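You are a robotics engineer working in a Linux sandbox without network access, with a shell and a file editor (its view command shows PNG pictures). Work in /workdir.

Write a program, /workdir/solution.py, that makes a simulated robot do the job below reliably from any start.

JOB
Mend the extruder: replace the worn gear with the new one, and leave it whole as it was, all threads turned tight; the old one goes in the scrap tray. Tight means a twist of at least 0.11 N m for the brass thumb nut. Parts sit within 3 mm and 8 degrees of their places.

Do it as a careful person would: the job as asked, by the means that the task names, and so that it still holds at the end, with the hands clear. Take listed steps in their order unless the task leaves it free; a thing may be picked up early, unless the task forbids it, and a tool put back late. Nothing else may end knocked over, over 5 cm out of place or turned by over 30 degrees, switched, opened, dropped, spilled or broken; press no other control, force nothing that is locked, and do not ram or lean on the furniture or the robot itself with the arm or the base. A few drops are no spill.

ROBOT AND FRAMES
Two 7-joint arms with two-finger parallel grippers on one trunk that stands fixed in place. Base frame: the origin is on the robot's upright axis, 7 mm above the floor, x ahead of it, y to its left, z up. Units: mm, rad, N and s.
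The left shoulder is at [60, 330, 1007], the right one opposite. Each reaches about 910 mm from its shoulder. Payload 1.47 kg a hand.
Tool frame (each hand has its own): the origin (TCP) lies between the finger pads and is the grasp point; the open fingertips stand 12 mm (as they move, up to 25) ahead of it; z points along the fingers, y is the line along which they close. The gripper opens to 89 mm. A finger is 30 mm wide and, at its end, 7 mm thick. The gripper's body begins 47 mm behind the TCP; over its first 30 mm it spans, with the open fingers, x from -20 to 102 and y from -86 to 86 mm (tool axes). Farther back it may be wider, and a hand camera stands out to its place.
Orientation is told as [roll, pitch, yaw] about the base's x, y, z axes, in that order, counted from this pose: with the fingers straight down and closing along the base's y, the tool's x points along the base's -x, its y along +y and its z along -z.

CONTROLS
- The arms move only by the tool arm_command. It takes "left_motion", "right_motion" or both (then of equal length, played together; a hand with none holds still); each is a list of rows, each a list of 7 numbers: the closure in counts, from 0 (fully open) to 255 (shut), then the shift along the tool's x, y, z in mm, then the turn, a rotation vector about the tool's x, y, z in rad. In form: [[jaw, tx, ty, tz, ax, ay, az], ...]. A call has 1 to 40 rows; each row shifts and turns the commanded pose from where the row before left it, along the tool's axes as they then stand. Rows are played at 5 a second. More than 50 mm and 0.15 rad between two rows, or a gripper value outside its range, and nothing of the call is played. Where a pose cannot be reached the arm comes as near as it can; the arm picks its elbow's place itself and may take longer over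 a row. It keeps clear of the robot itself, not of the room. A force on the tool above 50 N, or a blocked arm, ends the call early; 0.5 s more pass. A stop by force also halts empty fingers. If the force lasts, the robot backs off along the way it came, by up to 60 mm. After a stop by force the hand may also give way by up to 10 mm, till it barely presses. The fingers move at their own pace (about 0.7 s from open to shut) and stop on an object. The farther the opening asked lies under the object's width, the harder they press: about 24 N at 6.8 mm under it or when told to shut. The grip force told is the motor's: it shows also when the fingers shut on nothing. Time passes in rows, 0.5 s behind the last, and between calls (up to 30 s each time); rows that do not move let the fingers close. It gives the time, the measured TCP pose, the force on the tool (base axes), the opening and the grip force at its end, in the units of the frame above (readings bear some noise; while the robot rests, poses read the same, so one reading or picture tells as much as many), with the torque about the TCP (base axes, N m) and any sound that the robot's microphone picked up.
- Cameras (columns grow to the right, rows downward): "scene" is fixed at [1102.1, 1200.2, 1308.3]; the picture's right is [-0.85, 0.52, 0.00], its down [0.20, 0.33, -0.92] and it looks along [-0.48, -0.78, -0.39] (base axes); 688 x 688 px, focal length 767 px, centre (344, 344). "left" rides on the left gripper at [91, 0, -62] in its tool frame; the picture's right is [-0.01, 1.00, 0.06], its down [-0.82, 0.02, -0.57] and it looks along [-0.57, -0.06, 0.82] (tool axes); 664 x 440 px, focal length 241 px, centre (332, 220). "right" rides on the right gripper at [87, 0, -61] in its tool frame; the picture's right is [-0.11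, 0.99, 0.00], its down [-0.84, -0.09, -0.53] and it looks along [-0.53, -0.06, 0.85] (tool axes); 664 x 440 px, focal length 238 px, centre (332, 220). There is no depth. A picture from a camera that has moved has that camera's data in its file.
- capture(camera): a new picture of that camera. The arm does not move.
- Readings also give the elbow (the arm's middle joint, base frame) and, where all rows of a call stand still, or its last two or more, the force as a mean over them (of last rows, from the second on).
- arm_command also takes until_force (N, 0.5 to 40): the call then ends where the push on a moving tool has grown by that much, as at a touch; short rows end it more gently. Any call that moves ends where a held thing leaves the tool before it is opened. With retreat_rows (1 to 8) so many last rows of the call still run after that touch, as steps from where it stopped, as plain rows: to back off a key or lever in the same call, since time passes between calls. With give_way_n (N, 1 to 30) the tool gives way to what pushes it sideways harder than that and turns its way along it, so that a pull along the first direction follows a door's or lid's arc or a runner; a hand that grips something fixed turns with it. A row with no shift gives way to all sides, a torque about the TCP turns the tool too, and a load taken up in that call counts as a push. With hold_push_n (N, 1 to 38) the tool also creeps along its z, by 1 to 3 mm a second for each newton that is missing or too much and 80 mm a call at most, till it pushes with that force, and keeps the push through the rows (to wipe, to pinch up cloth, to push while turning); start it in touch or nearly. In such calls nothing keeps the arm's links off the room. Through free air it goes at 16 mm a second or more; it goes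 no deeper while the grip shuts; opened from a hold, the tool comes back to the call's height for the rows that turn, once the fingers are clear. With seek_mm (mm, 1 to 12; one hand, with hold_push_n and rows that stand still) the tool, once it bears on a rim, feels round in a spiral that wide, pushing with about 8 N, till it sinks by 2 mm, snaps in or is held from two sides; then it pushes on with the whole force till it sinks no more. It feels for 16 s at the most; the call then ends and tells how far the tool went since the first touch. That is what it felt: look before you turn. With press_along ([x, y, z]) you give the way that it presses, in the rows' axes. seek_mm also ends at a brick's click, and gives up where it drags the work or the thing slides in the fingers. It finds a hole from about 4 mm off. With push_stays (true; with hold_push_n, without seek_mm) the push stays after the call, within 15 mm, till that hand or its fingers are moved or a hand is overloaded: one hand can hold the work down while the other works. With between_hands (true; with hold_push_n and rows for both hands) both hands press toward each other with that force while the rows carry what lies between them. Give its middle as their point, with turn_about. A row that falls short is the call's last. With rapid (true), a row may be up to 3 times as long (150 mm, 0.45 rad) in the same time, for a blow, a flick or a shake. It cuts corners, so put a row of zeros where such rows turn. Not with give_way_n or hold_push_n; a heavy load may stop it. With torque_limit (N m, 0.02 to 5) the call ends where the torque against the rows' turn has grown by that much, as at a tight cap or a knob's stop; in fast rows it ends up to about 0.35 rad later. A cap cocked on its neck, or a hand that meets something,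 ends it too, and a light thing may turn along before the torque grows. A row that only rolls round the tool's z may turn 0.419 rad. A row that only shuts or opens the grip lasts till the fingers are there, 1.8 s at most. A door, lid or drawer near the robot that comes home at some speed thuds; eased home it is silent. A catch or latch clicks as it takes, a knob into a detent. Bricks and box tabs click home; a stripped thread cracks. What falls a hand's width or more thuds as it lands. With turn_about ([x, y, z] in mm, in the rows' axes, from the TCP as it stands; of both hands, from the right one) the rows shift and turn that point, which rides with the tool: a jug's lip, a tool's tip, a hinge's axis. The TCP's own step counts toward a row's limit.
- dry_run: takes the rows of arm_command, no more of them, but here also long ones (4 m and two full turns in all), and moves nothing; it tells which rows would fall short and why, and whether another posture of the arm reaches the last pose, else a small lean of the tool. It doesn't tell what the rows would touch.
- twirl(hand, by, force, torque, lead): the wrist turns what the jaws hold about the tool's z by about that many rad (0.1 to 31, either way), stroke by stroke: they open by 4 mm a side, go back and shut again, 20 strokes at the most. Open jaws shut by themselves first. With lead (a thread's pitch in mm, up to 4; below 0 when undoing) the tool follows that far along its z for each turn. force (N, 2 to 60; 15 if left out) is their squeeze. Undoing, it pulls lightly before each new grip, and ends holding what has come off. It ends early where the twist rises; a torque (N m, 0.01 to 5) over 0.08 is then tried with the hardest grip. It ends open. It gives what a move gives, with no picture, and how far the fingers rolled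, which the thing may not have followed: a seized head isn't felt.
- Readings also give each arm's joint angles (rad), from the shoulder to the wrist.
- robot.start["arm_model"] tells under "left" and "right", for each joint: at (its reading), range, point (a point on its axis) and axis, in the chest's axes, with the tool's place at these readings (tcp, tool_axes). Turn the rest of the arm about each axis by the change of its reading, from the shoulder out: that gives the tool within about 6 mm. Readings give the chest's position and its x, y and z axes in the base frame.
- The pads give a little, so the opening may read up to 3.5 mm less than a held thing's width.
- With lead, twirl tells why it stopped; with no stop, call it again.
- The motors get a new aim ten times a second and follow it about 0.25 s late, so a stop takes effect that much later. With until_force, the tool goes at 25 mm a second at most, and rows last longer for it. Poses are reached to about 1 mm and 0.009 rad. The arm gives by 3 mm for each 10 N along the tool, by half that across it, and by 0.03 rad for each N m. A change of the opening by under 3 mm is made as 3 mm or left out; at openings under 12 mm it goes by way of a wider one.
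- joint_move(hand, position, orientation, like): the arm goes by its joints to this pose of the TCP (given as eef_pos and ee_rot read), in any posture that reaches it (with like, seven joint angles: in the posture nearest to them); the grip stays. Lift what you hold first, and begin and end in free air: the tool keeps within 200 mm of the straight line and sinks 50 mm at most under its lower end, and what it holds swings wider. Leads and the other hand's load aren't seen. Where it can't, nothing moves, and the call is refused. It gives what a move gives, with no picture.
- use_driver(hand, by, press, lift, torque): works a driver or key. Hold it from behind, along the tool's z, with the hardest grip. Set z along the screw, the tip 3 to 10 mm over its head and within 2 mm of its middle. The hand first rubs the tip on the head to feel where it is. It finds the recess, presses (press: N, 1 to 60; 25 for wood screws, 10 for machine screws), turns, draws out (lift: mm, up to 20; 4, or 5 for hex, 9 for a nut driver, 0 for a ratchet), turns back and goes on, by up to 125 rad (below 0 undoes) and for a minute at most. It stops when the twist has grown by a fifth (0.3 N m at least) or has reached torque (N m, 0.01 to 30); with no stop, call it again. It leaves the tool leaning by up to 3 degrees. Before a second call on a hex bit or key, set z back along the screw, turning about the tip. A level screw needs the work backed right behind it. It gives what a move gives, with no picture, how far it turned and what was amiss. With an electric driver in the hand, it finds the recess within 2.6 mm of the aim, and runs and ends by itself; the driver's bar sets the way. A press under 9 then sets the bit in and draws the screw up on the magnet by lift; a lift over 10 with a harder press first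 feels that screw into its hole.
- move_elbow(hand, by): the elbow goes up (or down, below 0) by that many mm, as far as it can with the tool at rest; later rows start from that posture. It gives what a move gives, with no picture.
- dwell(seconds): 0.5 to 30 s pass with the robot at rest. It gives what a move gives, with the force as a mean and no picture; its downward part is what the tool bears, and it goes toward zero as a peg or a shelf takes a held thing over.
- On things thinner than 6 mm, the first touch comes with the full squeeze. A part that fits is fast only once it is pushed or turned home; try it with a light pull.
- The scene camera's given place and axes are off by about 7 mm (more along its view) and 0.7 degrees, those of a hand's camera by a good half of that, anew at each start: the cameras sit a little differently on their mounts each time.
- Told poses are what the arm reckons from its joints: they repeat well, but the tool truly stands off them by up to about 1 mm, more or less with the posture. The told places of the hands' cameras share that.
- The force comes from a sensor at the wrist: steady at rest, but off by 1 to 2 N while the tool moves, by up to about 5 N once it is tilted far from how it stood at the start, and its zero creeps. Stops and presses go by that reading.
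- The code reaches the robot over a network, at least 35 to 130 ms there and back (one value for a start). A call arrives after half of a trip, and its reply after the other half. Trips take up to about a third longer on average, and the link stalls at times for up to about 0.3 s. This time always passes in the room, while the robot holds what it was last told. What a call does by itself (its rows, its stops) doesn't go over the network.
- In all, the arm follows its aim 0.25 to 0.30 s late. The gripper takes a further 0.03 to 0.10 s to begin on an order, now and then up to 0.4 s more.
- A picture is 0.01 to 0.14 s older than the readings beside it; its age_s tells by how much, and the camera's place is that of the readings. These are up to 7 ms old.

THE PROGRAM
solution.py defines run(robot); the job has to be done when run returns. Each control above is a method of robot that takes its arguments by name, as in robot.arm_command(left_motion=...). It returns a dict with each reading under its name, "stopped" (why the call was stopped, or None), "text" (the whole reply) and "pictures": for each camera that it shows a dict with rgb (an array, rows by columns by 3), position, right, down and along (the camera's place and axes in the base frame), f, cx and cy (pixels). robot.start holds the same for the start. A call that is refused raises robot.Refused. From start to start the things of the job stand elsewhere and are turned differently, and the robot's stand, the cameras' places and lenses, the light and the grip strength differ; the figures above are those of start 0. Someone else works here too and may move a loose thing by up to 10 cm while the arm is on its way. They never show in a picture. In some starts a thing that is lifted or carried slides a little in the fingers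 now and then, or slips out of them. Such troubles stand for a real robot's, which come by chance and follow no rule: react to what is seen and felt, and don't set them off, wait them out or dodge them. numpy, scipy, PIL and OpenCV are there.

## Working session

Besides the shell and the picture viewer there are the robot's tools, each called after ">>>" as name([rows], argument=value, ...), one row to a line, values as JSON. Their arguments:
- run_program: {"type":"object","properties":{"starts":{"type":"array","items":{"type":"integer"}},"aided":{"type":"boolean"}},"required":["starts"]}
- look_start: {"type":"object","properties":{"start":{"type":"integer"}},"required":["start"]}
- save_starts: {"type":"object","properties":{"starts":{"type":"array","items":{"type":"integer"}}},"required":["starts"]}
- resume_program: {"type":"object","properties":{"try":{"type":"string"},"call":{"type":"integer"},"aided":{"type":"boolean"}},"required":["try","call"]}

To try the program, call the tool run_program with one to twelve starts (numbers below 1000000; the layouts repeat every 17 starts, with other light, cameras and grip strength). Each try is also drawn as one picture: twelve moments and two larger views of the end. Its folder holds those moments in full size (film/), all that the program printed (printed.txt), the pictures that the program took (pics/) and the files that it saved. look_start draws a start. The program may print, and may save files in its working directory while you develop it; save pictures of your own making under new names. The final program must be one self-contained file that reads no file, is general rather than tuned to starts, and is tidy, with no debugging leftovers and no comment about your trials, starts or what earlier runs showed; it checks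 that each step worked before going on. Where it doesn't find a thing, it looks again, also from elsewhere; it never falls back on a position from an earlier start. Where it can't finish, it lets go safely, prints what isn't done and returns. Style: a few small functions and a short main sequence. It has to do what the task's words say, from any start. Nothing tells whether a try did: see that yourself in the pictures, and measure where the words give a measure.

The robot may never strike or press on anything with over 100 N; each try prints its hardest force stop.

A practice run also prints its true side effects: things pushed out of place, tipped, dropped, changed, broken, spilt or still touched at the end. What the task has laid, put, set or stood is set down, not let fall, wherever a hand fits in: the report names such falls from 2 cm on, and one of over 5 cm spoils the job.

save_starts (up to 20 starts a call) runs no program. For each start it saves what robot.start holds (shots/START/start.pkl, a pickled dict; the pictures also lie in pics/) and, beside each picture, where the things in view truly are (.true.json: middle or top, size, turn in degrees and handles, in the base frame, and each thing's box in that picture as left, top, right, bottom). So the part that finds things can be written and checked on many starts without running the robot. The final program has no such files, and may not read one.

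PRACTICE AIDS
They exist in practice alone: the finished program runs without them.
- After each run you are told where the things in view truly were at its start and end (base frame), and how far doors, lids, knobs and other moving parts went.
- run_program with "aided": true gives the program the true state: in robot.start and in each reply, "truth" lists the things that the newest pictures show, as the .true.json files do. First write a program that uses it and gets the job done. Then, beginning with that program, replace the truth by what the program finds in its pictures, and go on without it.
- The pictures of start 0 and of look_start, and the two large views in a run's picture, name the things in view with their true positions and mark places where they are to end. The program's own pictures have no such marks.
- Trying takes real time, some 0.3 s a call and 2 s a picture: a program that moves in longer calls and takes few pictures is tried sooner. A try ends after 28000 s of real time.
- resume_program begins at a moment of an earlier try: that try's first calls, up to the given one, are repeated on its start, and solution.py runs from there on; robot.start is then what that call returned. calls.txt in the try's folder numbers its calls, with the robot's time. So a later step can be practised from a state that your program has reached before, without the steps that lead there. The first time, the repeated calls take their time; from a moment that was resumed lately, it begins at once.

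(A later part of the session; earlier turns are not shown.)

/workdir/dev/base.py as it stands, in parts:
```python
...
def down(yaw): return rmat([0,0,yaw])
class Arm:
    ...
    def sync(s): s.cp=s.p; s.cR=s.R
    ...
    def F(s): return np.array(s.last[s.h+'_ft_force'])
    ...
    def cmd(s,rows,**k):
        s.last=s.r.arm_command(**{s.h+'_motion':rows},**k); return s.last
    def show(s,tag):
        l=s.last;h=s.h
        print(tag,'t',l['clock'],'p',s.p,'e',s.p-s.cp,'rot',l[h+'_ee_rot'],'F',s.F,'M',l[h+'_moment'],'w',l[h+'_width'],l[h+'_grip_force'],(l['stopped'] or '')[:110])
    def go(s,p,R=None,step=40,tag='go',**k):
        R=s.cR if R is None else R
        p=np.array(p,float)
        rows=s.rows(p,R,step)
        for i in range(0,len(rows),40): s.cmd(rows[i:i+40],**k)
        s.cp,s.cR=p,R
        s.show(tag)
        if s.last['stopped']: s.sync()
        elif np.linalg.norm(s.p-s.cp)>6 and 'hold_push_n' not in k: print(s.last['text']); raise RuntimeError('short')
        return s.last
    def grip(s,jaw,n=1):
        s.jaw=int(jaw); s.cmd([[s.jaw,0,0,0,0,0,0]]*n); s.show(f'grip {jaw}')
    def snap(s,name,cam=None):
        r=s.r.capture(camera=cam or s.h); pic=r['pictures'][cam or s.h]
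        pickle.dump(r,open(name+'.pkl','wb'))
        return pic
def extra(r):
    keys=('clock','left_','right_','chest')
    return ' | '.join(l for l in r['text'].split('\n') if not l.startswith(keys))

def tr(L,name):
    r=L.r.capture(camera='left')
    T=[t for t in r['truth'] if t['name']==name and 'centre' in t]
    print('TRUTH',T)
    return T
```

>>> resume_program(try="runs/003_start0", call=56, aided=true)

```text
start 0: the program ran to its end; ended at 430 s after 86 calls; force stops 0; side effects: none; picture: runs/006_start0/film.png
truly, at the start (base frame, mm): extruder middle [623.0, 396.0, 907.0], turned -89.0 degrees; new gear middle [636.0, -90.0, 865.0], turned -30.0 degrees; gear cover middle [623.0, 396.0, 922.0], turned -89.0 degrees; finned cooler middle [623.0, 396.0, 936.0], turned -89.0 degrees; cooling fan middle [623.0, 396.0, 948.0], turned -89.0 degrees; brass thumb nut middle [604.0, 415.0, 961.0], turned 116.0 degrees; brass thumb nut middle [643.0, 378.0, 961.0], turned 53.0 degrees; scrap tray top [616.0, 90.0, 857.0], turned -101.0 degrees; scrap tray middle [616.0, 90.0, 874.0], turned -101.0 degrees; spares tray middle [631.0, -77.0, 868.0], turned -103.0 degrees
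truly, at the end (base frame, mm): extruder middle [623.0, 396.0, 907.0], turned -89.0 degrees; new gear middle [636.0, -90.0, 865.0], turned -30.0 degrees; gear cover middle [679.0, 243.0, 862.0], turned 0.0 degrees; finned cooler middle [599.0, 243.0, 859.0], turned 0.0 degrees; cooling fan middle [519.0, 273.0, 859.0], turned 0.0 degrees; brass thumb nut middle [520.0, 159.0, 860.0], turned 106.0 degrees; brass thumb nut middle [520.0, 200.0, 860.0], turned -135.0 degrees; worn gear middle [623.0, 396.0, 921.0], turned -89.0 degrees; scrap tray top [616.0, 90.0, 857.0], turned -101.0 degrees; pasted board middle [792.0, 532.0, 856.0], turned -85.0 degrees; reflow hot plate middle [879.0, 434.0, 885.0], turned -89.0 degrees; soldering iron middle [872.0, 304.0, 893.0], turned -89.0 degrees; soldering iron rest middle [893.0, 304.0, 878.0], turned -89.0 degrees; kit board middle [813.0, 169.0, 858.0], turned -98.0 degrees; scrap tray middle [616.0, 90.0, 874.0], turned -101.0 degrees; extruder leaflet middle [600.0, 753.0, 989.0], turned -89.0 degrees
truly, parts that move: reflow hot plate start key slides from 0 (shut) to 3 (open) mm: -0 at the start, -0 to -0 on the way, -0 at the end; hot air gun trigger slides from 0 (shut) to 9 (open) mm: -0 at the start, -0 to -0 on the way, -0 at the end; brass wool slides from 0 (shut) to 10 (open) mm: -0 at the start, -0 to -0 on the way, -0 at the end
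0.0, 17.0], 'yaw': -89.0, 'tilt': 0, 'foot_top_z': [913.0, 930.0]}]
go t 404.8 p [622.  396.3 941.2] e [-0.3 -0.4 -0.4] rot [-0.003, -0.004, -3.117] F [-0.4 -0.5 -0.1] M [0.08, -0.06, 0.0] w 68.0 0.0 
grip 255 t 406.6 p [621.9 396.2 941.5] e [-0.4 -0.5 -0.1] rot [-0.003, -0.004, -3.117] F [-0.4  0.   0. ] M [0.02, -0.06, -0.01] w 49.9 23.9 
grip 255 t 407.8 p [621.9 396.2 941.5] e [-0.4 -0.5 -0.1] rot [-0.003, -0.004, -3.117] F [-0.7 -0.1 -0.2] M [0.01, -0.1, 0.0] w 49.9 23.4 
go t 410.4 p [621.9 396.8 966.7] e [-0.4  0.1  0.1] rot [-0.003, -0.004, -3.117] F [ 0.2 -0.6 -0.5] M [0.1, 0.02, 0.0] w 49.9 24.0 
grip 255 t 411.8 p [621.9 396.8 966.4] e [-0.4  0.1 -0.2] rot [-0.003, -0.004, -3.117] F [-0.1 -0.5 -0.6] M [0.08, -0.02, 0.0] w 49.9 23.7 
go t 414.6 p [ 621.8  396.4 1020.9] e [-0.5 -0.3  0.9] rot [-0.003, -0.004, -3.117] F [-0.4  0.1 -0.2] M [-0.01, -0.05, -0.01] w 49.9 23.7 
grip 255 t 415.9 p [ 622.   396.5 1020.8] e [-0.3 -0.2  0.8] rot [-0.003, -0.004, -3.117] F [-0.2 -0.5 -0.4] M [0.08, -0.04, 0.0] w 49.9 24.1 
go t 419.0 p [ 680.1  240.5 1020.9] e [0.1 0.5 0.9] rot [-0.003, 0.005, -1.566] F [-0.2 -0.4 -0.4] M [0.07, -0.03, 0.0] w 49.9 24.5 
go t 420.6 p [679.7 240.2 889.4] e [-0.3  0.2 -0.6] rot [-0.005, 0.003, -1.569] F [-0.5 -0.5 -0.5] M [0.08, -0.08, -0.01] w 49.9 23.7 
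go t 422.3 p [679.7 240.6 881.7] e [-0.3  0.6 21.7] rot [-0.003, 0.003, -1.569] F [ 0.1 -0.3  0.4] M [0.02, -0.05, 0.0] w 49.9 24.2 stopped in row 5 (left hand): the force on the tool changed by as much as was asked; the commanded pose now li
grip 60 t 423.4 p [679.7 240.6 881.6] e [ 0.   0.  -0.1] rot [-0.003, 0.003, -1.569] F [-0.6 -0.4  0.1] M [0.06, -0.09, 0.0] w 68.0 0.2 
go t 424.4 p [680.  240.1 930.1] e [0.  0.1 0.1] rot [-0.003, 0.003, -1.569] F [-0.3 -0.5 -0.1] M [0.09, -0.06, -0.01] w 68.0 0.0 
go t 425.9 p [ 680.1  240.2 1020.5] e [0.1 0.2 0.5] rot [-0.002, 0.003, -1.567] F [-0.2 -0.7  0.1] M [0.11, -0.04, 0.0] w 68.0 0.1 
go t 429.0 p [ 622.   396.1 1009.1] e [-0.3 -0.6 -0.9] rot [0.002, 0.002, -3.126] F [-0.4 -0.8 -0.4] M [0.13, -0.06, 0.0] w 68.0 0.1 
TRUTH [{'name': 'worn gear', 'centre': [623.0, 396.0, 921.0], 'size': [15.0, 15.0, 15.0], 'yaw': -89.0, 'tilt': 0, 'foot_top_z': [913.0, 929.0]}]
go t 429.9 p [621.9 397.2 981.3] e [-0.4  0.5  1.3] rot [0.002, 0.004, -3.122] F [0.1 0.1 0.2] M [0.0, 0.01, 0.0] w 68.0 0.1 
TRUTH [{'name': 'worn gear', 'centre': [623.0, 396.0, 921.0], 'size': [15.0, 15.0, 15.0], 'yaw': -89.0, 'tilt': 0, 'foot_top_z': [913.0, 929.0]}]
```

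```bash
cd /workdir; cat runs/006_start0/printed.txt | cut -c1-200 | grep -v '^go.*F .* w [0-9.]* 0\.[0-9] $' | sed 's/rot \[[^]]*\]//'; ls runs/006_start0/pics | grep png | tr '\n' ' '
```

```text
go t 183.1 p [ 602.7  414.7 1006.7] e [-0.1 -0.2 -0.6]  F [-0.6 -0.2 -0.4] M [0.03, -0.09, 0.0] w 16.8 23.9 
go t 185.8 p [ 602.8  415.3 1025.9] e [ 0.1  0.6 -0.8]  F [-0.6 -0.4 -0.4] M [0.06, -0.1, -0.01] w 16.8 24.1 
go t 187.9 p [ 521.   159.3 1029.8] e [ 1.  -0.7 -0.2]  F [-0.4 -0.2 -0.6] M [0.04, -0.07, 0.0] w 16.8 23.9 
go t 189.3 p [521.2 159.2 890.6] e [ 1.2 -0.8  0.6]  F [-0.3  0.   0. ] M [0.01, -0.05, -0.01] w 16.8 24.0 
go t 191.1 p [521.5 159.3 879.2] e [ 1.5 -0.7 19.2]  F [-0.5 -0.4  0.2] M [0.06, -0.06, 0.01] w 16.8 24.3 stopped in row 6 (left hand): the force on the tool changed by as 
grip 170 t 192.1 p [521.5 159.3 879.1] e [ 0.   0.  -0.1]  F [-0.2 -0.3  0. ] M [0.05, -0.03, 0.0] w 30.1 0.1 
grip 255 t 200.7 p [642.3 379.5 981.1] e [-0.1  1.2  0.1]  F [ 4.5  0.5 -0.6] M [0.05, -0.01, 0.02] w 17.3 23.7 
grip 255 t 201.9 p [642.3 379.5 981.1] e [-0.1  1.2  0.1]  F [ 4.2  0.6 -0.2] M [0.02, -0.03, 0.02] w 17.3 23.9 
twirl t 274.5 p [642.1 377.5 983.5] e [-0.3 -0.8  2.5]  F [ 0.1 -0.7 -0.1] M [0.11, 0.01, -0.01] w 25.9 0.1 
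fingers rolled: -17.104 | strokes: 6
twirl t 329.9 p [643.  377.8 990.8] e [ 0.6 -0.5  9.8]  F [-0.2 -0.3 -0.2] M [0.05, -0.03, -0.02] w 16.8 23.4 it has come off its thread and is still held
fingers rolled: -12.566 | strokes: 5 | stopped: it has come off its thread and is still held
go t 330.9 p [ 643.1  377.5 1010.3] e [ 0.1 -0.3 -0.5]  F [-0.4 -0.5  0. ] M [0.08, -0.06, -0.01] w 16.8 23.6 
go t 333.7 p [ 643.  377. 1030.] e [-0.1 -0.5 -0.3]  F [-0.4 -0.3 -0.2] M [0.05, -0.07, 0.0] w 16.8 23.8 
go t 335.6 p [ 519.7  199.9 1030.6] e [-0.3 -0.1  0.6]  F [-0.4 -0.2  0. ] M [0.03, -0.06, -0.01] w 16.8 23.4 
go t 337.0 p [520.6 199.6 891.1] e [ 0.6 -0.4  1.1]  F [-0.2  0.3  0.4] M [-0.04, -0.03, -0.01] w 16.8 24.5 
go t 338.7 p [520.5 199.5 881.2] e [ 0.5 -0.5 21.2]  F [-0.4  0.  -0.1] M [0.02, -0.06, 0.0] w 16.8 23.8 stopped in row 5 (left hand): the force on the tool changed by as mu
grip 170 t 339.8 p [520.5 199.4 881.2] e [ 0.  -0.1  0. ]  F [-0.3  0.1  0.1] M [-0.01, -0.04, 0.0] w 29.1 0.1 
TRUTH [{'name': 'cooling fan', 'centre': [623.0, 396.0, 948.0], 'size': [50.0, 50.0, 11.0], 'yaw': -89.0, 'tilt': 0, 'foot_top_z': [942.0, 953.0]}]
grip 255 t 350.4 p [621.6 396.7 968.4] e [-0.7  0.   0.8]  F [ 0.1 -0.1 -0.1] M [0.03, 0.01, -0.01] w 49.9 23.8 
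grip 255 t 351.7 p [621.6 396.7 968.4] e [-0.7  0.   0.8]  F [ 0.1 -0.2 -0.3] M [0.03, 0.01, -0.01] w 49.9 23.5 
go t 354.2 p [621.3 396.8 993.2] e [-1.   0.1  0.6]  F [-0.6 -0.4 -0.5] M [0.08, -0.08, -0.01] w 49.9 23.5 
grip 255 t 355.5 p [621.4 396.8 993.5] e [-0.9  0.1  0.9]  F [-0.2 -0.5 -0.5] M [0.08, -0.04, -0.01] w 49.9 23.6 
go t 357.3 p [ 621.3  396.6 1020.5] e [-1.  -0.1  0.5]  F [ 0.   0.  -0.4] M [-0.01, 0.0, -0.01] w 49.9 23.5 
grip 255 t 358.6 p [ 621.3  396.5 1020.3] e [-1.  -0.2  0.3]  F [-0.1 -0.3 -0.3] M [0.05, -0.01, -0.01] w 49.9 23.5 
go t 361.8 p [ 519.9  269.6 1021.1] e [-0.1 -0.4  1.1]  F [ 0.1  0.1 -0.2] M [-0.01, 0.01, 0.0] w 49.9 23.5 
go t 363.2 p [519.9 269.9 891.3] e [-0.1 -0.1  1.3]  F [-0.1  0.  -0.8] M [-0.01, -0.01, 0.0] w 49.9 23.2 
go t 364.8 p [520.3 270.  882.8] e [ 0.3  0.  22.8]  F [ 0.  -0.5  0.2] M [0.08, -0.05, -0.01] w 49.9 23.7 stopped in row 5 (left hand): the force on the tool changed by as 
grip 60 t 365.9 p [520.1 270.  882.7] e [-0.2  0.  -0.1]  F [ 0.  -0.4 -0.1] M [0.06, 0.0, 0.0] w 68.0 0.2 
TRUTH [{'name': 'finned cooler', 'centre': [623.0, 396.0, 936.0], 'size': [50.0, 50.0, 12.0], 'yaw': -89.0, 'tilt': 0, 'foot_top_z': [930.0, 942.0]}]
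grip 255 t 377.8 p [621.3 396.6 955.5] e [-1.  -0.1 -0.1]  F [-0.5 -0.1  0.1] M [0.04, -0.09, 0.0] w 49.9 23.8 
grip 255 t 379.0 p [621.3 396.6 955.5] e [-1.  -0.1 -0.1]  F [-0.5 -0.3  0.2] M [0.06, -0.08, 0.0] w 49.9 23.9 
go t 381.6 p [620.8 396.9 981. ] e [-1.5  0.2  0.4]  F [-0.4 -0.4 -0.4] M [0.07, -0.06, -0.01] w 49.9 23.6 
grip 255 t 382.8 p [620.8 396.9 980.8] e [-1.5  0.2  0.2]  F [-0.3 -0.4 -0.8] M [0.06, -0.05, -0.01] w 49.9 23.6 
go t 385.1 p [ 621.5  397.  1020.2] e [-0.8  0.3  0.2]  F [ 0.3 -0.4 -0.7] M [0.06, 0.04, -0.01] w 49.9 24.0 
grip 255 t 386.4 p [ 621.4  397.  1020. ] e [-0.9  0.3  0. ]  F [ 0.1  0.  -0.5] M [0.0, 0.01, -0.01] w 49.9 23.7 
go t 389.5 p [ 598.8  240.9 1020.6] e [-1.2  0.9  0.6]  F [-0.4 -0.3 -0.1] M [0.04, -0.05, -0.01] w 49.9 24.2 
go t 391.1 p [598.4 240.5 889.7] e [-1.6  0.5 -0.3]  F [-0.3 -0.3 -0.4] M [0.05, -0.05, 0.0] w 49.9 23.8 
go t 393.1 p [599.5 240.1 878.4] e [-0.5  0.1 18.4]  F [-1.   0.1  0.5] M [0.04, -0.08, 0.0] w 49.9 23.8 stopped in row 7 (left hand): the force on the tool changed by as mu
grip 60 t 394.1 p [599.6 240.  878.3] e [ 0.1 -0.1 -0.1]  F [-0.3 -0.2 -0.2] M [0.03, -0.05, 0.0] w 68.0 0.0 
TRUTH [{'name': 'gear cover', 'centre': [623.0, 396.0, 922.0], 'size': [50.0, 50.0, 17.0], 'yaw': -89.0, 'tilt': 0, 'foot_top_z': [913.0, 930.0]}]
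grip 255 t 406.6 p [621.9 396.2 941.5] e [-0.4 -0.5 -0.1]  F [-0.4  0.   0. ] M [0.02, -0.06, -0.01] w 49.9 23.9 
grip 255 t 407.8 p [621.9 396.2 941.5] e [-0.4 -0.5 -0.1]  F [-0.7 -0.1 -0.2] M [0.01, -0.1, 0.0] w 49.9 23.4 
go t 410.4 p [621.9 396.8 966.7] e [-0.4  0.1  0.1]  F [ 0.2 -0.6 -0.5] M [0.1, 0.02, 0.0] w 49.9 24.0 
grip 255 t 411.8 p [621.9 396.8 966.4] e [-0.4  0.1 -0.2]  F [-0.1 -0.5 -0.6] M [0.08, -0.02, 0.0] w 49.9 23.7 
go t 414.6 p [ 621.8  396.4 1020.9] e [-0.5 -0.3  0.9]  F [-0.4  0.1 -0.2] M [-0.01, -0.05, -0.01] w 49.9 23.7 
grip 255 t 415.9 p [ 622.   396.5 1020.8] e [-0.3 -0.2  0.8]  F [-0.2 -0.5 -0.4] M [0.08, -0.04, 0.0] w 49.9 24.1 
go t 419.0 p [ 680.1  240.5 1020.9] e [0.1 0.5 0.9]  F [-0.2 -0.4 -0.4] M [0.07, -0.03, 0.0] w 49.9 24.5 
go t 420.6 p [679.7 240.2 889.4] e [-0.3  0.2 -0.6]  F [-0.5 -0.5 -0.5] M [0.08, -0.08, -0.01] w 49.9 23.7 
go t 422.3 p [679.7 240.6 881.7] e [-0.3  0.6 21.7]  F [ 0.1 -0.3  0.4] M [0.02, -0.05, 0.0] w 49.9 24.2 stopped in row 5 (left hand): the force on the tool changed by as mu
grip 60 t 423.4 p [679.7 240.6 881.6] e [ 0.   0.  -0.1]  F [-0.6 -0.4  0.1] M [0.06, -0.09, 0.0] w 68.0 0.2 
TRUTH [{'name': 'worn gear', 'centre': [623.0, 396.0, 921.0], 'size': [15.0, 15.0, 15.0], 'yaw': -89.0, 'tilt': 0, 'foot_top_z': [913.0, 929.0]}]
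TRUTH [{'name': 'worn gear', 'centre': [623.0, 396.0, 921.0], 'size': [15.0, 15.0, 15.0], 'yaw': -89.0, 'tilt': 0, 'foot_top_z': [913.0, 929.0]}]
071_left.png 074_left.png 082_left.png 085_left.png 103_left.png 108_left.png 113_left.png 119_left.png 124_left.png 128_left.png 133_left.png 140_left.png 144_left.png 149_left.png 154_left.png 160_left.png 163_left.png 166_left.png 
```

```bash
cd /workdir; cat > dev/mont.py <<'E'
import sys
from PIL import Image,ImageDraw
def mont(files,out,box=(222,120,442,340),size=440,cols=4):
    w=size; h=int(size*(box[3]-box[1])/(box[2]-box[0]))
    W=Image.new('RGB',(w*min(cols,len(files)),h*((len(files)+cols-1)//cols)))
    for i,f in enumerate(files):
        im=Image.open(f).crop(box).resize((w,h),Image.LANCZOS); ImageDraw.Draw(im).text((3,3),f.split('/')[-1],fill=(255,255,0))
        W.paste(im,(w*(i%cols),h*(i//cols)))
    W.save(out)
if __name__=='__main__':
    d=sys.argv[1]; box=eval(sys.argv[2]); 
    import glob
    mont([glob.glob(f'{d}/pics/{int(n):03d}_*.png')[0] for n in sys.argv[5:]],'out/a.png',box,int(sys.argv[3]),int(sys.argv[4]))
E
python3 dev/mont.py runs/006_start0 "(222,130,442,350)" 400 4 71 82 85 108 113 119 124 133 144 154 160 166
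```

```text
(no output)
```

View /workdir/out/a.png

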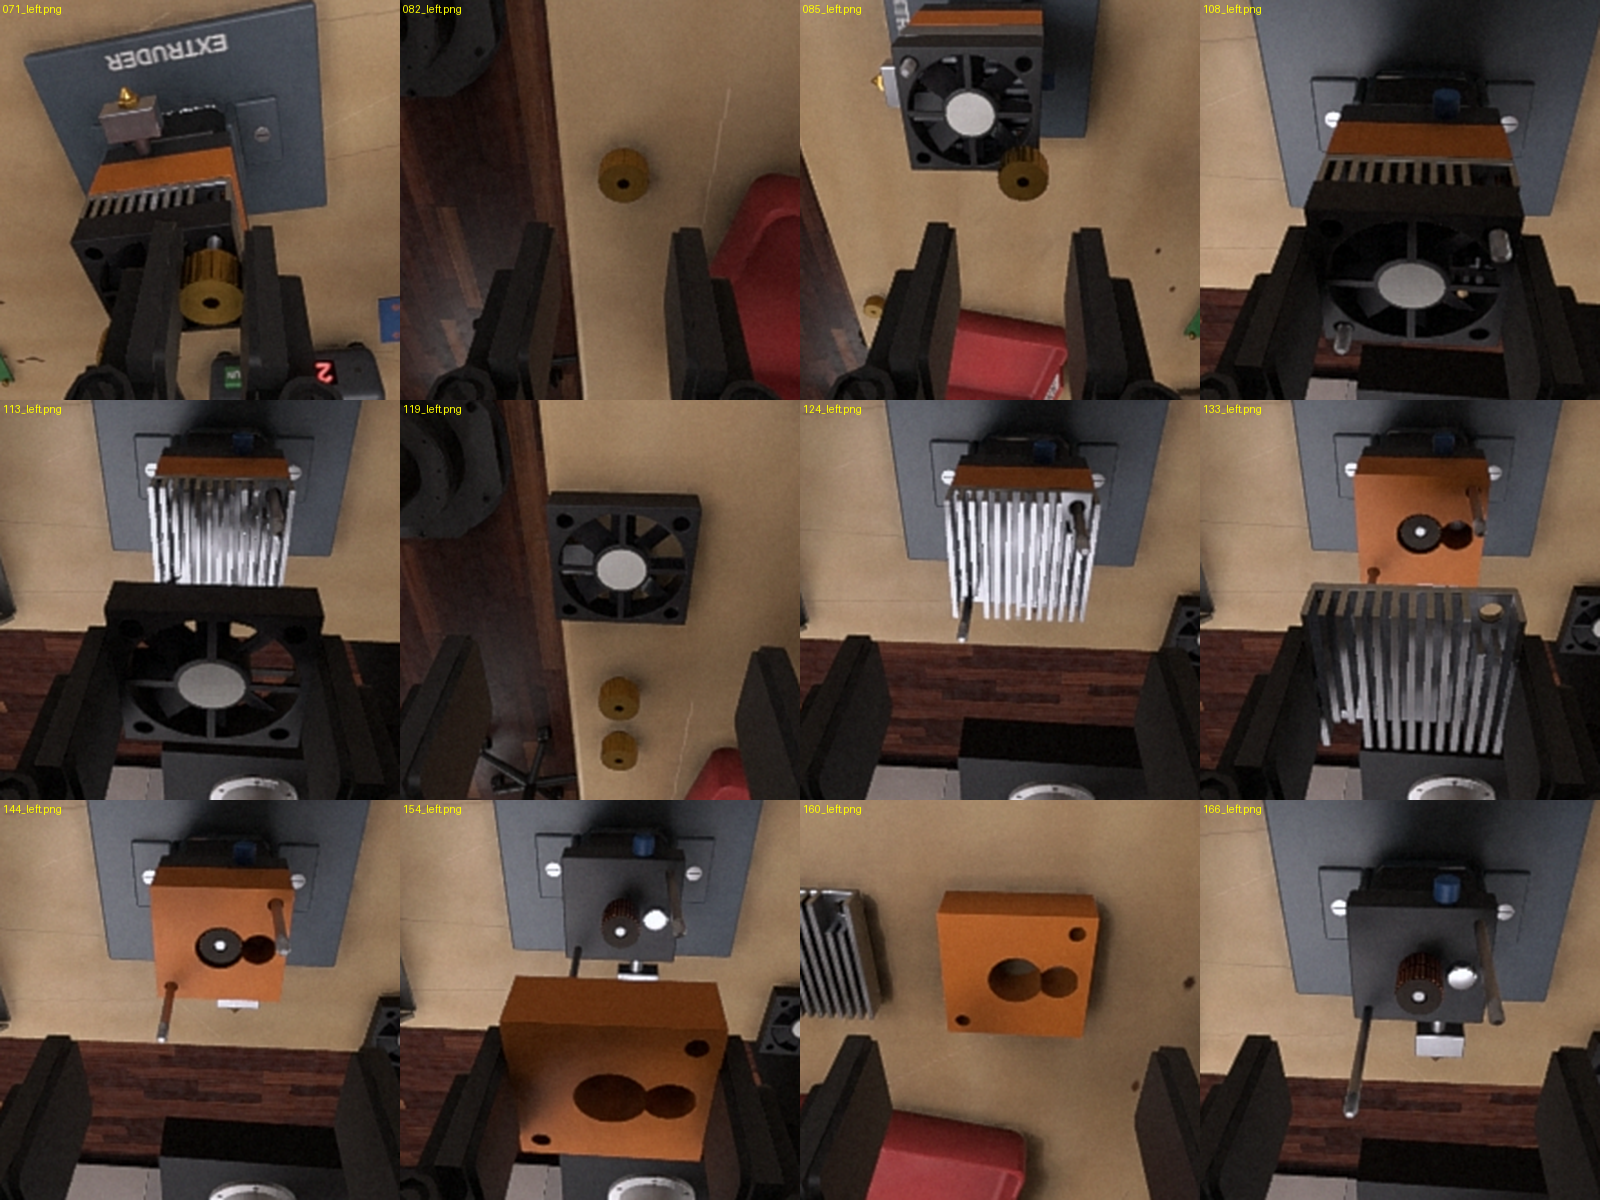

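```bash
cd /workdir; tail -2 runs/006_start0/calls.txt; cat dev/base.py > solution.py; cat >> solution.py <<'E'
def run(robot):
    L=Arm(robot,'left'); L.jaw=60
    Rr=Arm(robot,'right')
    c=np.array([622.6,396.4,0])
    L.go(c+[0,0,1000],down(-1.57-.785)); 
    L.go(c+[0,0,965],down(-1.57-.785)); L.snap('a')
    L.go(c+[0,0,1000],down(-1.55)); L.snap('b')
    L.grip(190)
    L.go(c+[0,0,947],until_force=4,step=4); L.snap('c')
    L.grip(255);L.grip(255,3)
    L.go(L.cp+[0,0,6],step=1,until_force=11);L.grip(255,3)
    L.go(L.cp+[0,0,8],step=1,until_force=11);L.grip(255,3)
    assert L.F[2]>-5
    L.go(c+[0,0,1000]); L.snap('d');L.go(c+[0,0,1020])
    L.go([616,90,1000]);L.go([616,90,895]);L.go([616,90,860],until_force=3,step=3);L.grip(170);L.go([616,90,950]);L.snap('e')
    L.go(c+[0,0,1020]);L.go(c+[0,0,1000]); L.snap('f');L.go(c+[0,0,960]); L.snap('g');L.go(c+[0,0,1020])
    L.go([500,420,1100])
    Rr.go([636,-90,1000],down(-.3)); Rr.snap('h'); Rr.go([636,-90,930]); Rr.snap('i');Rr.grip(170);Rr.go([636,-90,888],until_force=3,step=4);Rr.snap('j');Rr.grip(255);Rr.grip(255,3)
    Rr.go([636,-90,960]);Rr.snap('k')
    Rr.go([550,-10,960]);Rr.go([550,-10,892]);Rr.go([550,-10,860],until_force=3,step=3);Rr.grip(170);Rr.go([550,-10,1000])
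    Rr.go([420,-440,1200],down(-1.2))
    L.go([550,-10,1000]); tr(L,'new gear')
E
```

```text
141 429.9 s arm_command
142 430.1 s capture
```

>>> resume_program(try="runs/006_start0", call=142, aided=true)

```text
start 0: the program ran to its end; ended at 499 s after 49 calls; force stops 0; side effects: none; picture: runs/007_start0/film.png
truly, at the start (base frame, mm): extruder middle [623.0, 396.0, 907.0], turned -89.0 degrees; new gear middle [636.0, -90.0, 865.0], turned -30.0 degrees; gear cover middle [623.0, 396.0, 922.0], turned -89.0 degrees; finned cooler middle [623.0, 396.0, 936.0], turned -89.0 degrees; cooling fan middle [623.0, 396.0, 948.0], turned -89.0 degrees; brass thumb nut middle [604.0, 415.0, 961.0], turned 116.0 degrees; brass thumb nut middle [643.0, 378.0, 961.0], turned 53.0 degrees; scrap tray top [616.0, 90.0, 857.0], turned -101.0 degrees; scrap tray middle [616.0, 90.0, 874.0], turned -101.0 degrees; spares tray middle [631.0, -77.0, 868.0], turned -103.0 degrees
truly, at the end (base frame, mm): extruder middle [623.0, 396.0, 907.0], turned -89.0 degrees; new gear middle [550.0, -9.0, 861.0], turned -30.0 degrees; gear cover middle [679.0, 243.0, 862.0], turned 0.0 degrees; finned cooler middle [598.0, 243.0, 859.0], turned 0.0 degrees; cooling fan middle [519.0, 273.0, 859.0], turned 0.0 degrees; brass thumb nut middle [520.0, 159.0, 860.0], turned 106.0 degrees; brass thumb nut middle [520.0, 200.0, 860.0], turned -135.0 degrees; worn gear middle [616.0, 90.0, 865.0], turned -90.0 degrees; scrap tray top [616.0, 90.0, 857.0], turned -101.0 degrees; spares tray middle [631.0, -77.0, 868.0], turned -103.0 degrees; scrap tray middle [616.0, 90.0, 874.0], turned -101.0 degrees; sleeved wire on its holder middle [788.0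, -30.0, 863.0], turned -40.0 degrees; kit board middle [813.0, 169.0, 858.0], turned -98.0 degrees; hot air gun trigger middle [893.0, -1.0, 871.0], slid to -0.0 (shut 0.0, open 9.0); twelve volt lamp module middle [880.0, -107.0, 870.0], turned -114.0 degrees; hot air gun middle [875.0, -3.0, 871.0], turned -89.0 degrees
truly, parts that move: reflow hot plate start key slides from 0 (shut) to 3 (open) mm: -0 at the start, -0 to -0 on the way, -0 at the end; hot air gun trigger slides from 0 (shut) to 9 (open) mm: -0 at the start, -0 to -0 on the way, -0 at the end; brass wool slides from 0 (shut) to 10 (open) mm: -0 at the start, -0 to -0 on the way, -0 at the end
-0.8  0.4] M [0.13, -0.07, -0.01] w 30.1 0.0 
go t 466.4 p [622.  396.4 960.5] e [-0.6  0.   0.5] rot [0.0, -0.002, -1.548] F [-0.5 -0.2 -0.8] M [0.03, -0.07, 0.01] w 30.1 0.0 
go t 467.6 p [ 621.9  396.1 1020.2] e [-0.7 -0.3  0.2] rot [0.002, 0.0, -1.548] F [ 0.1  0.1 -0.4] M [-0.01, 0.0, 0.0] w 30.1 0.1 
go t 469.8 p [ 499.4  418.5 1099.8] e [-0.6 -1.5 -0.2] rot [0.003, 0.0, -1.548] F [-0.4 -0.2 -0.1] M [0.02, -0.07, 0.0] w 30.1 0.1 
go t 472.8 p [ 636.8  -89.7 1000.7] e [0.8 0.3 0.7] rot [0.002, 0.004, -0.298] F [0.4 0.6 0.8] M [-0.08, 0.03, 0.0] w 88.8 0.0 
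go t 474.8 p [636.9 -90.3 931.5] e [ 0.9 -0.3  1.5] rot [0.004, 0.004, -0.298] F [0.  0.5 0.2] M [-0.06, -0.02, 0.01] w 88.8 0.1 
grip 170 t 477.0 p [636.2 -89.9 929.9] e [ 0.2  0.1 -0.1] rot [0.002, 0.0, -0.298] F [0.2 0.5 0. ] M [-0.05, 0.01, 0.01] w 29.6 0.1 
go t 479.8 p [636.4 -90.1 888.5] e [ 0.4 -0.1  0.5] rot [0.002, 0.0, -0.298] F [0.2 0.5 0.1] M [-0.05, 0.01, 0.01] w 29.6 0.1 
grip 255 t 481.2 p [636.3 -90.1 888.4] e [ 0.3 -0.1  0.4] rot [0.002, 0.0, -0.298] F [0.2 0.5 0.2] M [-0.05, 0.02, 0.01] w 14.4 23.6 
grip 255 t 482.4 p [636.3 -90.1 888.4] e [ 0.3 -0.1  0.4] rot [0.002, 0.0, -0.298] F [0.1 0.4 0.2] M [-0.04, 0.01, 0.01] w 14.4 23.6 
go t 483.6 p [636.4 -89.4 960.4] e [0.4 0.6 0.4] rot [0.002, 0.0, -0.3] F [0.3 0.6 0.1] M [-0.08, 0.03, 0.01] w 14.4 24.0 
go t 485.8 p [550.9 -10.  960.9] e [0.9 0.  0.9] rot [0.002, 0.0, -0.298] F [0.4 0.4 0.2] M [-0.04, 0.03, 0.01] w 14.4 23.5 
go t 487.6 p [550.   -9.3 892.8] e [0.  0.7 0.8] rot [0.002, 0.0, -0.298] F [0.2 0.5 0. ] M [-0.06, 0.0, 0.01] w 14.4 23.9 
go t 489.3 p [550.4  -9.3 884.6] e [ 0.4  0.7 24.6] rot [0.002, 0.0, -0.3] F [0.  0.3 0.8] M [-0.08, 0.01, 0.01] w 14.4 24.2 stopped in row 5 (right hand): the force on the tool changed by as much as was asked; the commanded pose now l
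grip 170 t 490.3 p [550.4  -9.3 884.5] e [ 0.   0.  -0.1] rot [0.002, 0.0, -0.3] F [0.1 0.6 0.2] M [-0.08, -0.01, 0.0] w 30.1 0.2 
go t 491.6 p [550.  -10.4 999.3] e [ 0.  -0.4 -0.7] rot [0.002, 0.0, -0.298] F [0.2 0.9 0. ] M [-0.12, 0.01, 0.01] w 30.1 0.1 
go t 494.8 p [ 418.6 -440.2 1200.1] e [-1.4 -0.2  0.1] rot [0.002, -0.004, -1.197] F [0.7 0.6 0. ] M [-0.09, 0.08, 0.0] w 30.1 0.1 
go t 498.7 p [551.4 -10.2 999.2] e [ 1.4 -0.2 -0.8] rot [0.003, -0.003, -1.548] F [-0.2 -0.4  0.4] M [0.06, -0.03, 0.0] w 30.1 0.0 
TRUTH [{'name': 'new gear', 'centre': [550.0, -9.0, 861.0], 'size': [15.0, 15.0, 15.0], 'yaw': -30.0, 'tilt': 0, 'foot_top_z': [853.0, 869.0]}]
```

```bash
cd /workdir; cat runs/007_start0/printed.txt | cut -c1-200 | grep -v '^go.*F .* w [0-9.]* 0\.[0-9] $' | sed 's/rot \[[^]]*\]//'; ls runs/007_start0/pics | grep png | tr '\n' ' '; tail -1 runs/007_start0/calls.txt
```

```text
grip 190 t 439.0 p [622.7 396.7 999.8] e [ 0.1  0.3 -0.2]  F [-0.6 -0.6 -0.5] M [0.1, -0.1, 0.0] w 22.4 0.1 
grip 255 t 443.6 p [623.2 396.2 946.4] e [ 0.6 -0.2 -0.6]  F [ 2.9 -1.1 -0.1] M [0.07, -0.01, 0.0] w 14.7 24.1 
grip 255 t 444.8 p [623.2 396.2 946.4] e [ 0.6 -0.2 -0.6]  F [ 2.5 -0.9 -0.2] M [0.06, -0.08, 0.0] w 14.7 23.6 
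go t 446.7 p [623.2 396.3 951.6] e [ 0.6 -0.1 -1.4]  F [ 3.9 -0.9 -1.6] M [0.06, -0.1, 0.0] w 14.7 24.1 
grip 255 t 447.9 p [623.1 396.3 951.7] e [ 0.5 -0.1 -1.3]  F [ 3.9 -0.6 -1.5] M [0.02, -0.1, 0.0] w 14.7 23.9 
go t 450.1 p [623.2 396.4 959.5] e [ 0.6  0.  -1.5]  F [ 2.9 -1.  -1.6] M [0.06, -0.13, 0.0] w 14.7 24.0 
grip 255 t 451.4 p [622.5 396.6 960.6] e [-0.1  0.2 -0.4]  F [ 0.1 -0.4  0.1] M [0.03, -0.08, 0.0] w 14.7 24.3 
go t 452.4 p [ 622.5  396.9 1000.6] e [-0.1  0.5  0.6]  F [-0.3 -0.6  0.1] M [0.1, -0.06, -0.01] w 14.7 24.3 
go t 453.5 p [ 622.3  396.6 1019.9] e [-0.3  0.2 -0.1]  F [-0.5 -0.1  0.1] M [0.02, -0.08, 0.0] w 14.7 23.4 
go t 455.8 p [ 616.2   90.5 1000.3] e [0.2 0.5 0.3]  F [-0.2  0.  -0.3] M [0.02, -0.06, 0.0] w 14.7 23.5 
go t 457.0 p [616.2  90.  896.2] e [0.2 0.  1.2]  F [-0.3  0.2  0.2] M [-0.02, -0.04, 0.0] w 14.7 23.7 
go t 458.4 p [616.2  89.9 890.6] e [ 0.2 -0.1 30.6]  F [-0.2 -0.4  0.4] M [0.05, -0.06, 0.01] w 14.7 23.6 stopped in row 4 (left hand): the force on the tool changed by as m
grip 170 t 459.4 p [616.2  89.9 890.6] e [0. 0. 0.]  F [-0.3 -0.5  0.3] M [0.07, -0.04, 0.01] w 30.1 0.2 
grip 170 t 477.0 p [636.2 -89.9 929.9] e [ 0.2  0.1 -0.1]  F [0.2 0.5 0. ] M [-0.05, 0.01, 0.01] w 29.6 0.1 
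grip 255 t 481.2 p [636.3 -90.1 888.4] e [ 0.3 -0.1  0.4]  F [0.2 0.5 0.2] M [-0.05, 0.02, 0.01] w 14.4 23.6 
grip 255 t 482.4 p [636.3 -90.1 888.4] e [ 0.3 -0.1  0.4]  F [0.1 0.4 0.2] M [-0.04, 0.01, 0.01] w 14.4 23.6 
go t 483.6 p [636.4 -89.4 960.4] e [0.4 0.6 0.4]  F [0.3 0.6 0.1] M [-0.08, 0.03, 0.01] w 14.4 24.0 
go t 485.8 p [550.9 -10.  960.9] e [0.9 0.  0.9]  F [0.4 0.4 0.2] M [-0.04, 0.03, 0.01] w 14.4 23.5 
go t 487.6 p [550.   -9.3 892.8] e [0.  0.7 0.8]  F [0.2 0.5 0. ] M [-0.06, 0.0, 0.01] w 14.4 23.9 
go t 489.3 p [550.4  -9.3 884.6] e [ 0.4  0.7 24.6]  F [0.  0.3 0.8] M [-0.08, 0.01, 0.01] w 14.4 24.2 stopped in row 5 (right hand): the force on the tool changed by as much as 
grip 170 t 490.3 p [550.4  -9.3 884.5] e [ 0.   0.  -0.1]  F [0.1 0.6 0.2] M [-0.08, -0.01, 0.0] w 30.1 0.2 
TRUTH [{'name': 'new gear', 'centre': [550.0, -9.0, 861.0], 'size': [15.0, 15.0, 15.0], 'yaw': -30.0, 'tilt': 0, 'foot_top_z': [853.0, 869.0]}]
167_left.png 170_left.png 172_left.png 175_left.png 183_left.png 191_left.png 194_left.png 196_left.png 200_right.png 202_right.png 206_right.png 210_right.png 218_left.png 191 498.8 s capture
```

```bash
cd /workdir; python3 dev/mont.py runs/007_start0 "(262,160,402,320)" 400 4 170 172 175 183 191 194 196 200 202 206 210 218
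```

```text
(no output)
```

View /workdir/out/a.png

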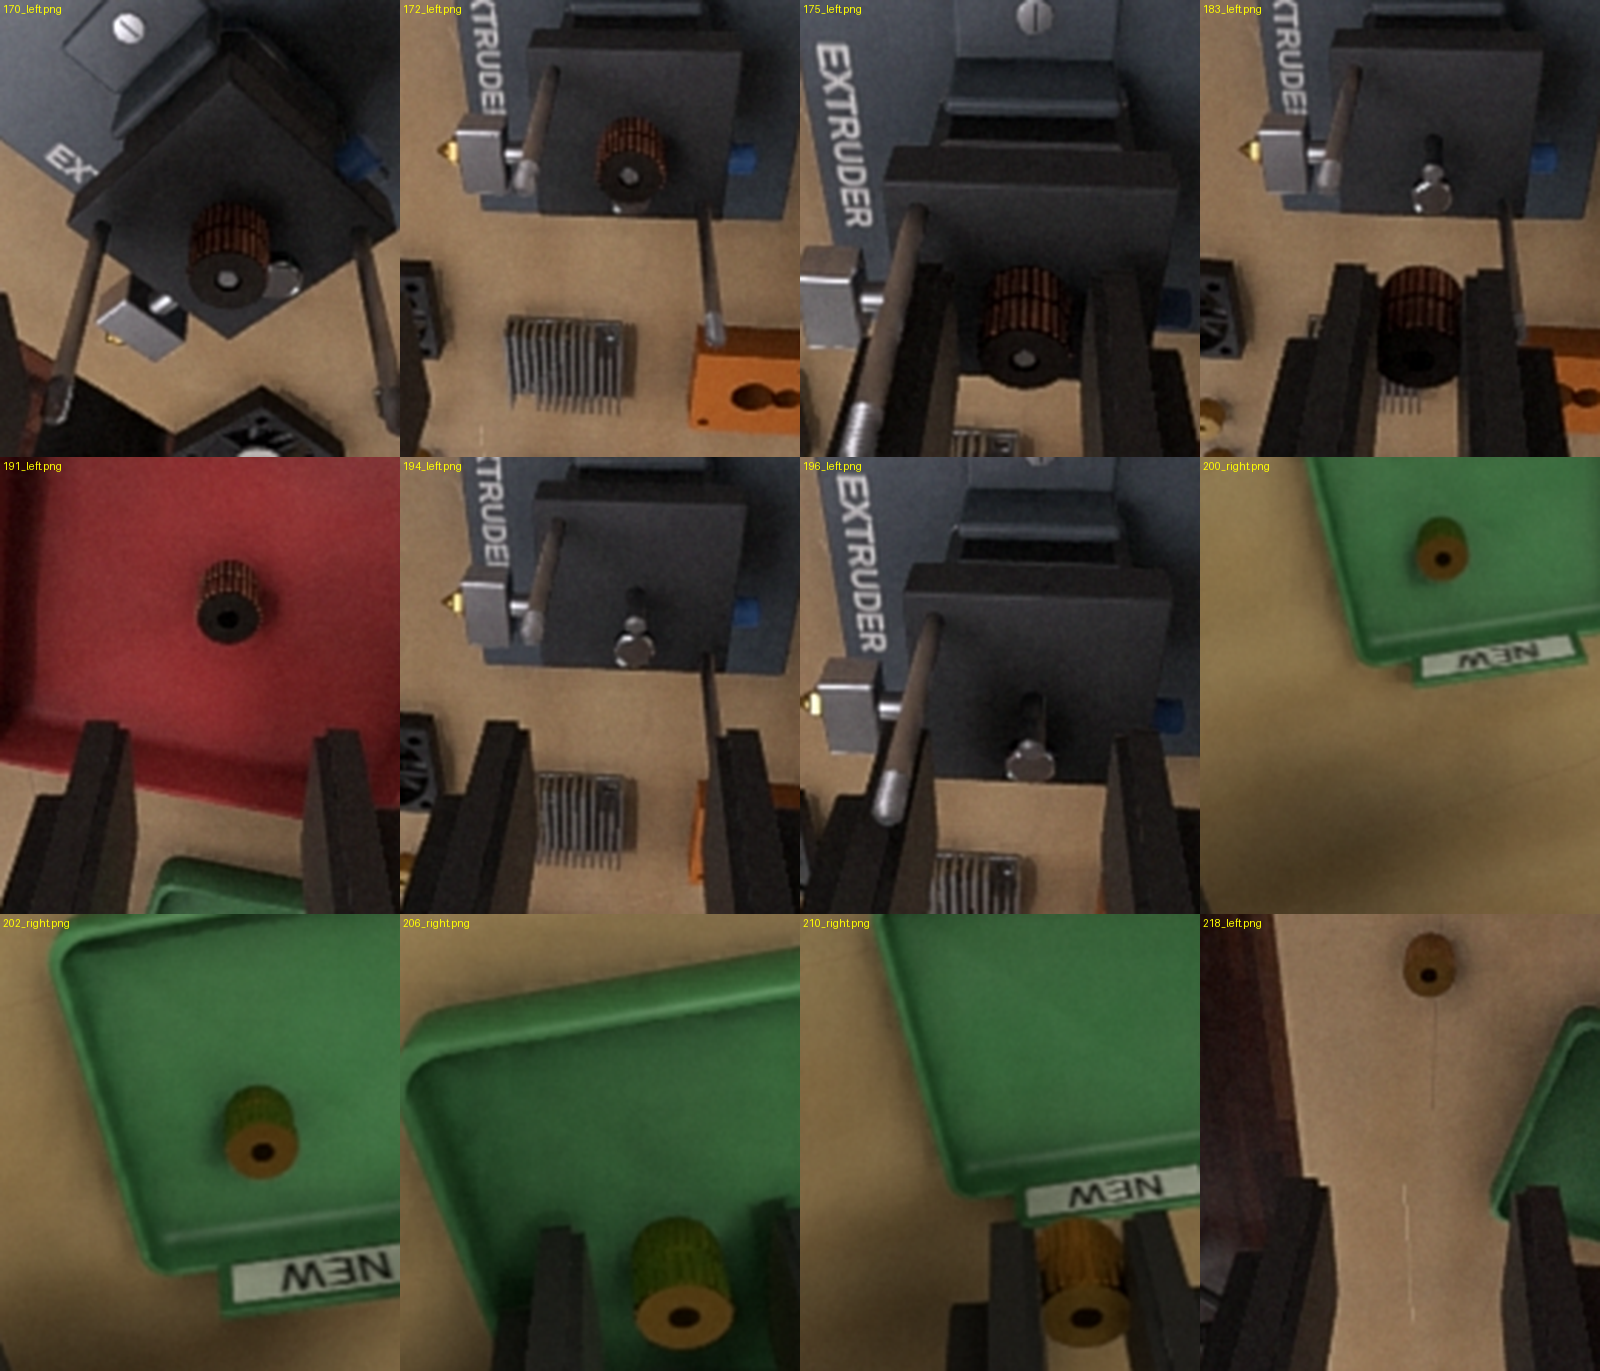

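```bash
cd /workdir; python3 - <<'E'
s=open('dev/base.py').read()
s=s.replace("        s.show(tag)\n","        if tag: s.show(tag)\n").replace("tag='go'","tag=None")
s+='''
def play(L,tag):
    p=L.cp.copy(); R=L.cR
    for d in ([1,0,0],[-1,0,0],[0,1,0],[0,-1,0]):
        L.go(p+np.array(d)*2.5,step=.3,until_force=2.5); L.cmd([[L.jaw,0,0,0,0,0,0]]*2); L.show(tag+' play'+str(d))
        L.go(p)
'''
open('dev/base.py','w').write(s)
E
cat dev/base.py > solution.py; cat >> solution.py <<'E'
def run(robot):
    L=Arm(robot,'left'); L.jaw=170
    L.go([550,-9.3,900],down(-1.55)); L.go([550,-9.3,887],step=4); L.grip(255)
    c=np.array([622.6,396.4,0])
    L.go([550,-9.3,1000]);L.go([550,200,1010]);L.go(c+[0,0,1010]); L.snap('a'); tr(L,'new gear')
    for dx in (0,1,2,-1,-2):
        L.go(c+[dx,0,966],step=10); L.go(c+[dx,0,966]); L.show('above'); L.go(c+[dx,0,950],step=1.5,until_force=5,tag='down %g'%dx)
        if dx==0: play(L,'gear')
        L.go([*L.cp[:2],966],step=4)
    L.go(c+[2,1,964]);L.go(c+[2,1,950],step=1.5,until_force=3,tag='down')
    L.cmd([[255,0,0,0,0,0,0]]*3,hold_push_n=8,seek_mm=4); L.show('seek'); print(extra(L.last)); L.sync()
    L.go(L.cp-[0,0,10],step=2,until_force=5,tag='home')
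    L.grip(195); L.go([*L.cp[:2],1010]); L.snap('b'); tr(L,'new gear'); tr(L,'extruder')
    for name,z,spot,g in (('gear cover',941.5,[679.7,240.6,881.7],(621.9,396.6)),('finned cooler',955.5,[599.5,240.1,878.4],(621.3,396.7)),('cooling fan',968.4,[520.3,270,882.8],(621.5,396.7))):
        L.jaw=60
        L.go([*spot[:2],1020],down(-1.568));L.go(np.array(spot)+[0,0,10]);L.go(spot,step=4);L.grip(255)
        L.go([*spot[:2],1020]); L.go([*g,1020],down(-3.120)); L.snap(name[-3:])
        c=np.array([*g,0]); top=z+960-{'gear cover':913,'finned cooler':930,'cooling fan':942}[name]
        for dx in (0,1,2,-1.5):
            L.go(c+[dx,0,top+4],step=10); L.go(L.cp); L.show('above'); L.go(c+[dx,0,top-10],step=1.5,until_force=5,tag=name+' down %g'%dx)
            if dx==0: play(L,name)
            L.go([*L.cp[:2],top+4],step=4)
        L.go(c+[1.5,1,top+2]);L.go(c+[1.5,1,top-5],step=1.5,until_force=3,tag='down')
        L.cmd([[255,0,0,0,0,0,0]]*3,hold_push_n=8,seek_mm=4); L.show('seek'); print(extra(L.last)); L.sync()
        L.go([*L.cp[:2],z-3],step=3,until_force=6,tag='home')
        L.grip(60); L.go([*L.cp[:2],1020]); tr(L,name)
E
```

```text
(no output)
```

>>> resume_program(try="runs/007_start0", call=191, aided=true)

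```text
start 0: the program ran to its end; ended at 750 s after 175 calls; force stops 0; side effects: none; picture: runs/008_start0/film.png
truly, at the start (base frame, mm): extruder middle [623.0, 396.0, 907.0], turned -89.0 degrees; new gear middle [636.0, -90.0, 865.0], turned -30.0 degrees; gear cover middle [623.0, 396.0, 922.0], turned -89.0 degrees; finned cooler middle [623.0, 396.0, 936.0], turned -89.0 degrees; cooling fan middle [623.0, 396.0, 948.0], turned -89.0 degrees; brass thumb nut middle [604.0, 415.0, 961.0], turned 116.0 degrees; brass thumb nut middle [643.0, 378.0, 961.0], turned 53.0 degrees; scrap tray top [616.0, 90.0, 857.0], turned -101.0 degrees; scrap tray middle [616.0, 90.0, 874.0], turned -101.0 degrees; spares tray middle [631.0, -77.0, 868.0], turned -103.0 degrees
truly, at the end (base frame, mm): extruder middle [622.0, 396.0, 907.0], turned -89.0 degrees; gear cover middle [623.0, 396.0, 922.0], turned -89.0 degrees; finned cooler middle [623.0, 396.0, 936.0], turned -89.0 degrees; cooling fan middle [623.0, 397.0, 948.0], turned -89.0 degrees; brass thumb nut middle [520.0, 159.0, 860.0], turned 106.0 degrees; brass thumb nut middle [520.0, 200.0, 860.0], turned -135.0 degrees; worn gear middle [616.0, 90.0, 865.0], turned -90.0 degrees; scrap tray top [616.0, 90.0, 857.0], turned -101.0 degrees; pasted board middle [792.0, 532.0, 856.0], turned -85.0 degrees; reflow hot plate middle [879.0, 434.0, 885.0], turned -89.0 degrees; soldering iron middle [872.0, 304.0, 893.0], turned -89.0 degrees; soldering iron rest middle [893.0, 304.0, 878.0], turned -89.0 degrees; kit board middle [813.0, 169.0, 858.0], turned -98.0 degrees; scrap tray middle [616.0, 90.0, 874.0], turned -101.0 degrees; extruder leaflet middle [600.0, 753.0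, 989.0], turned -89.0 degrees; plywood corner piece middle [871.0, 647.0, 876.0], turned -77.0 degrees
truly, parts that move: hot air gun trigger slides from 0 (shut) to 9 (open) mm: -0 at the start, -0 to -0 on the way, -0 at the end; reflow hot plate start key slides from 0 (shut) to 3 (open) mm: -0 at the start, -0 to -0 on the way, -0 at the end; brass wool slides from 0 (shut) to 10 (open) mm: -0 at the start, -0 to -0 on the way, -0 at the end
, -1, 0] t 724.2 p [621.3 394.4 990.8] e [-0.8  0.3  1. ] rot [-0.004, -0.002, -3.114] F [-0.4 -0.8 -0.3] M [0.12, -0.05, 0.01] w 49.9 24.0 
above t 727.7 p [621.8 397.3 991.5] e [-0.7  0.6  1.1] rot [-0.004, -0.002, -3.114] F [-0.4 -0.5  0.2] M [0.08, -0.07, 0.0] w 49.9 23.9 
cooling fan down 1 t 729.2 p [622.3 397.3 989.9] e [-0.2  0.6 13.5] rot [-0.004, -0.002, -3.114] F [-0.5 -0.2  0.7] M [0.04, -0.08, 0.0] w 49.9 23.8 stopped in row 5 (left hand): the force on the tool changed by as much as was asked; the commanded pose now li
above t 731.8 p [622.9 396.6 989.9] e [-0.6 -0.1 -0.5] rot [-0.004, -0.002, -3.114] F [-0.4 -0.3  0.3] M [0.04, -0.07, 0.0] w 49.9 23.8 
cooling fan down 2 t 733.2 p [623.7 396.4 990. ] e [ 0.2 -0.3 13.6] rot [-0.004, -0.002, -3.114] F [-0.5 -0.2  0.7] M [0.02, -0.09, 0.01] w 49.9 23.6 stopped in row 4 (left hand): the force on the tool changed by as much as was asked; the commanded pose now li
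above t 735.8 p [619.9 396.4 989.8] e [-0.1 -0.3 -0.6] rot [-0.004, -0.002, -3.114] F [-0.3 -0.6  0. ] M [0.1, -0.04, 0.0] w 49.9 24.2 
cooling fan down -1.5 t 738.4 p [619.8 396.2 976.2] e [-0.2 -0.5 -0.2] rot [-0.004, -0.002, -3.114] F [ 0.1 -0.1  0.3] M [0.03, -0.05, 0.0] w 49.9 23.8 
down t 742.0 p [621.2 397.2 988.6] e [-1.8 -0.5  7.2] rot [0.002, -0.007, -3.122] F [-2.5 -1.4 -0.1] M [0.06, 0.06, -0.06] w 49.9 23.9 stopped in row 4 (left hand): the force on the tool changed by as much as was asked; the commanded pose now li
seek t 745.9 p [621.  397.  971.8] e [ -0.2  -0.2 -16.8] rot [-0.003, 0.0, -3.122] F [ 0.  -0.7  1.3] M [0.06, 0.05, 0.01] w 49.9 23.7 stopped in row 3 (left hand): it sank and bears again, or is held from two sides; the commanded pose is now th
left joints allow a turn about the tool's z of: [3.142, -3.316] | the left tool went since the first touch: [-0.4, -0.3, -11.2] | stopped in row 3 (left hand): it sank and bears again, or is held from two sides; the commanded pose is now the measured one
home t 747.2 p [620.9 397.  971.8] e [-0.1  0.   6.4] rot [-0.003, 0.0, -3.122] F [ 0.  -0.4  0.3] M [0.07, 0.0, 0.01] w 49.9 23.8 stopped in row 3 (left hand): the force on the tool changed by as much as was asked; the commanded pose now li
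grip 60 t 748.3 p [621.  397.  971.7] e [ 0.1  0.  -0.1] rot [-0.005, 0.002, -3.122] F [ 0.  -0.5  0.2] M [0.08, -0.01, 0.01] w 68.0 0.1 
TRUTH [{'name': 'cooling fan', 'centre': [623.0, 397.0, 948.0], 'size': [50.0, 50.0, 11.0], 'yaw': -89.0, 'tilt': 0, 'foot_top_z': [942.0, 953.0]}]
```

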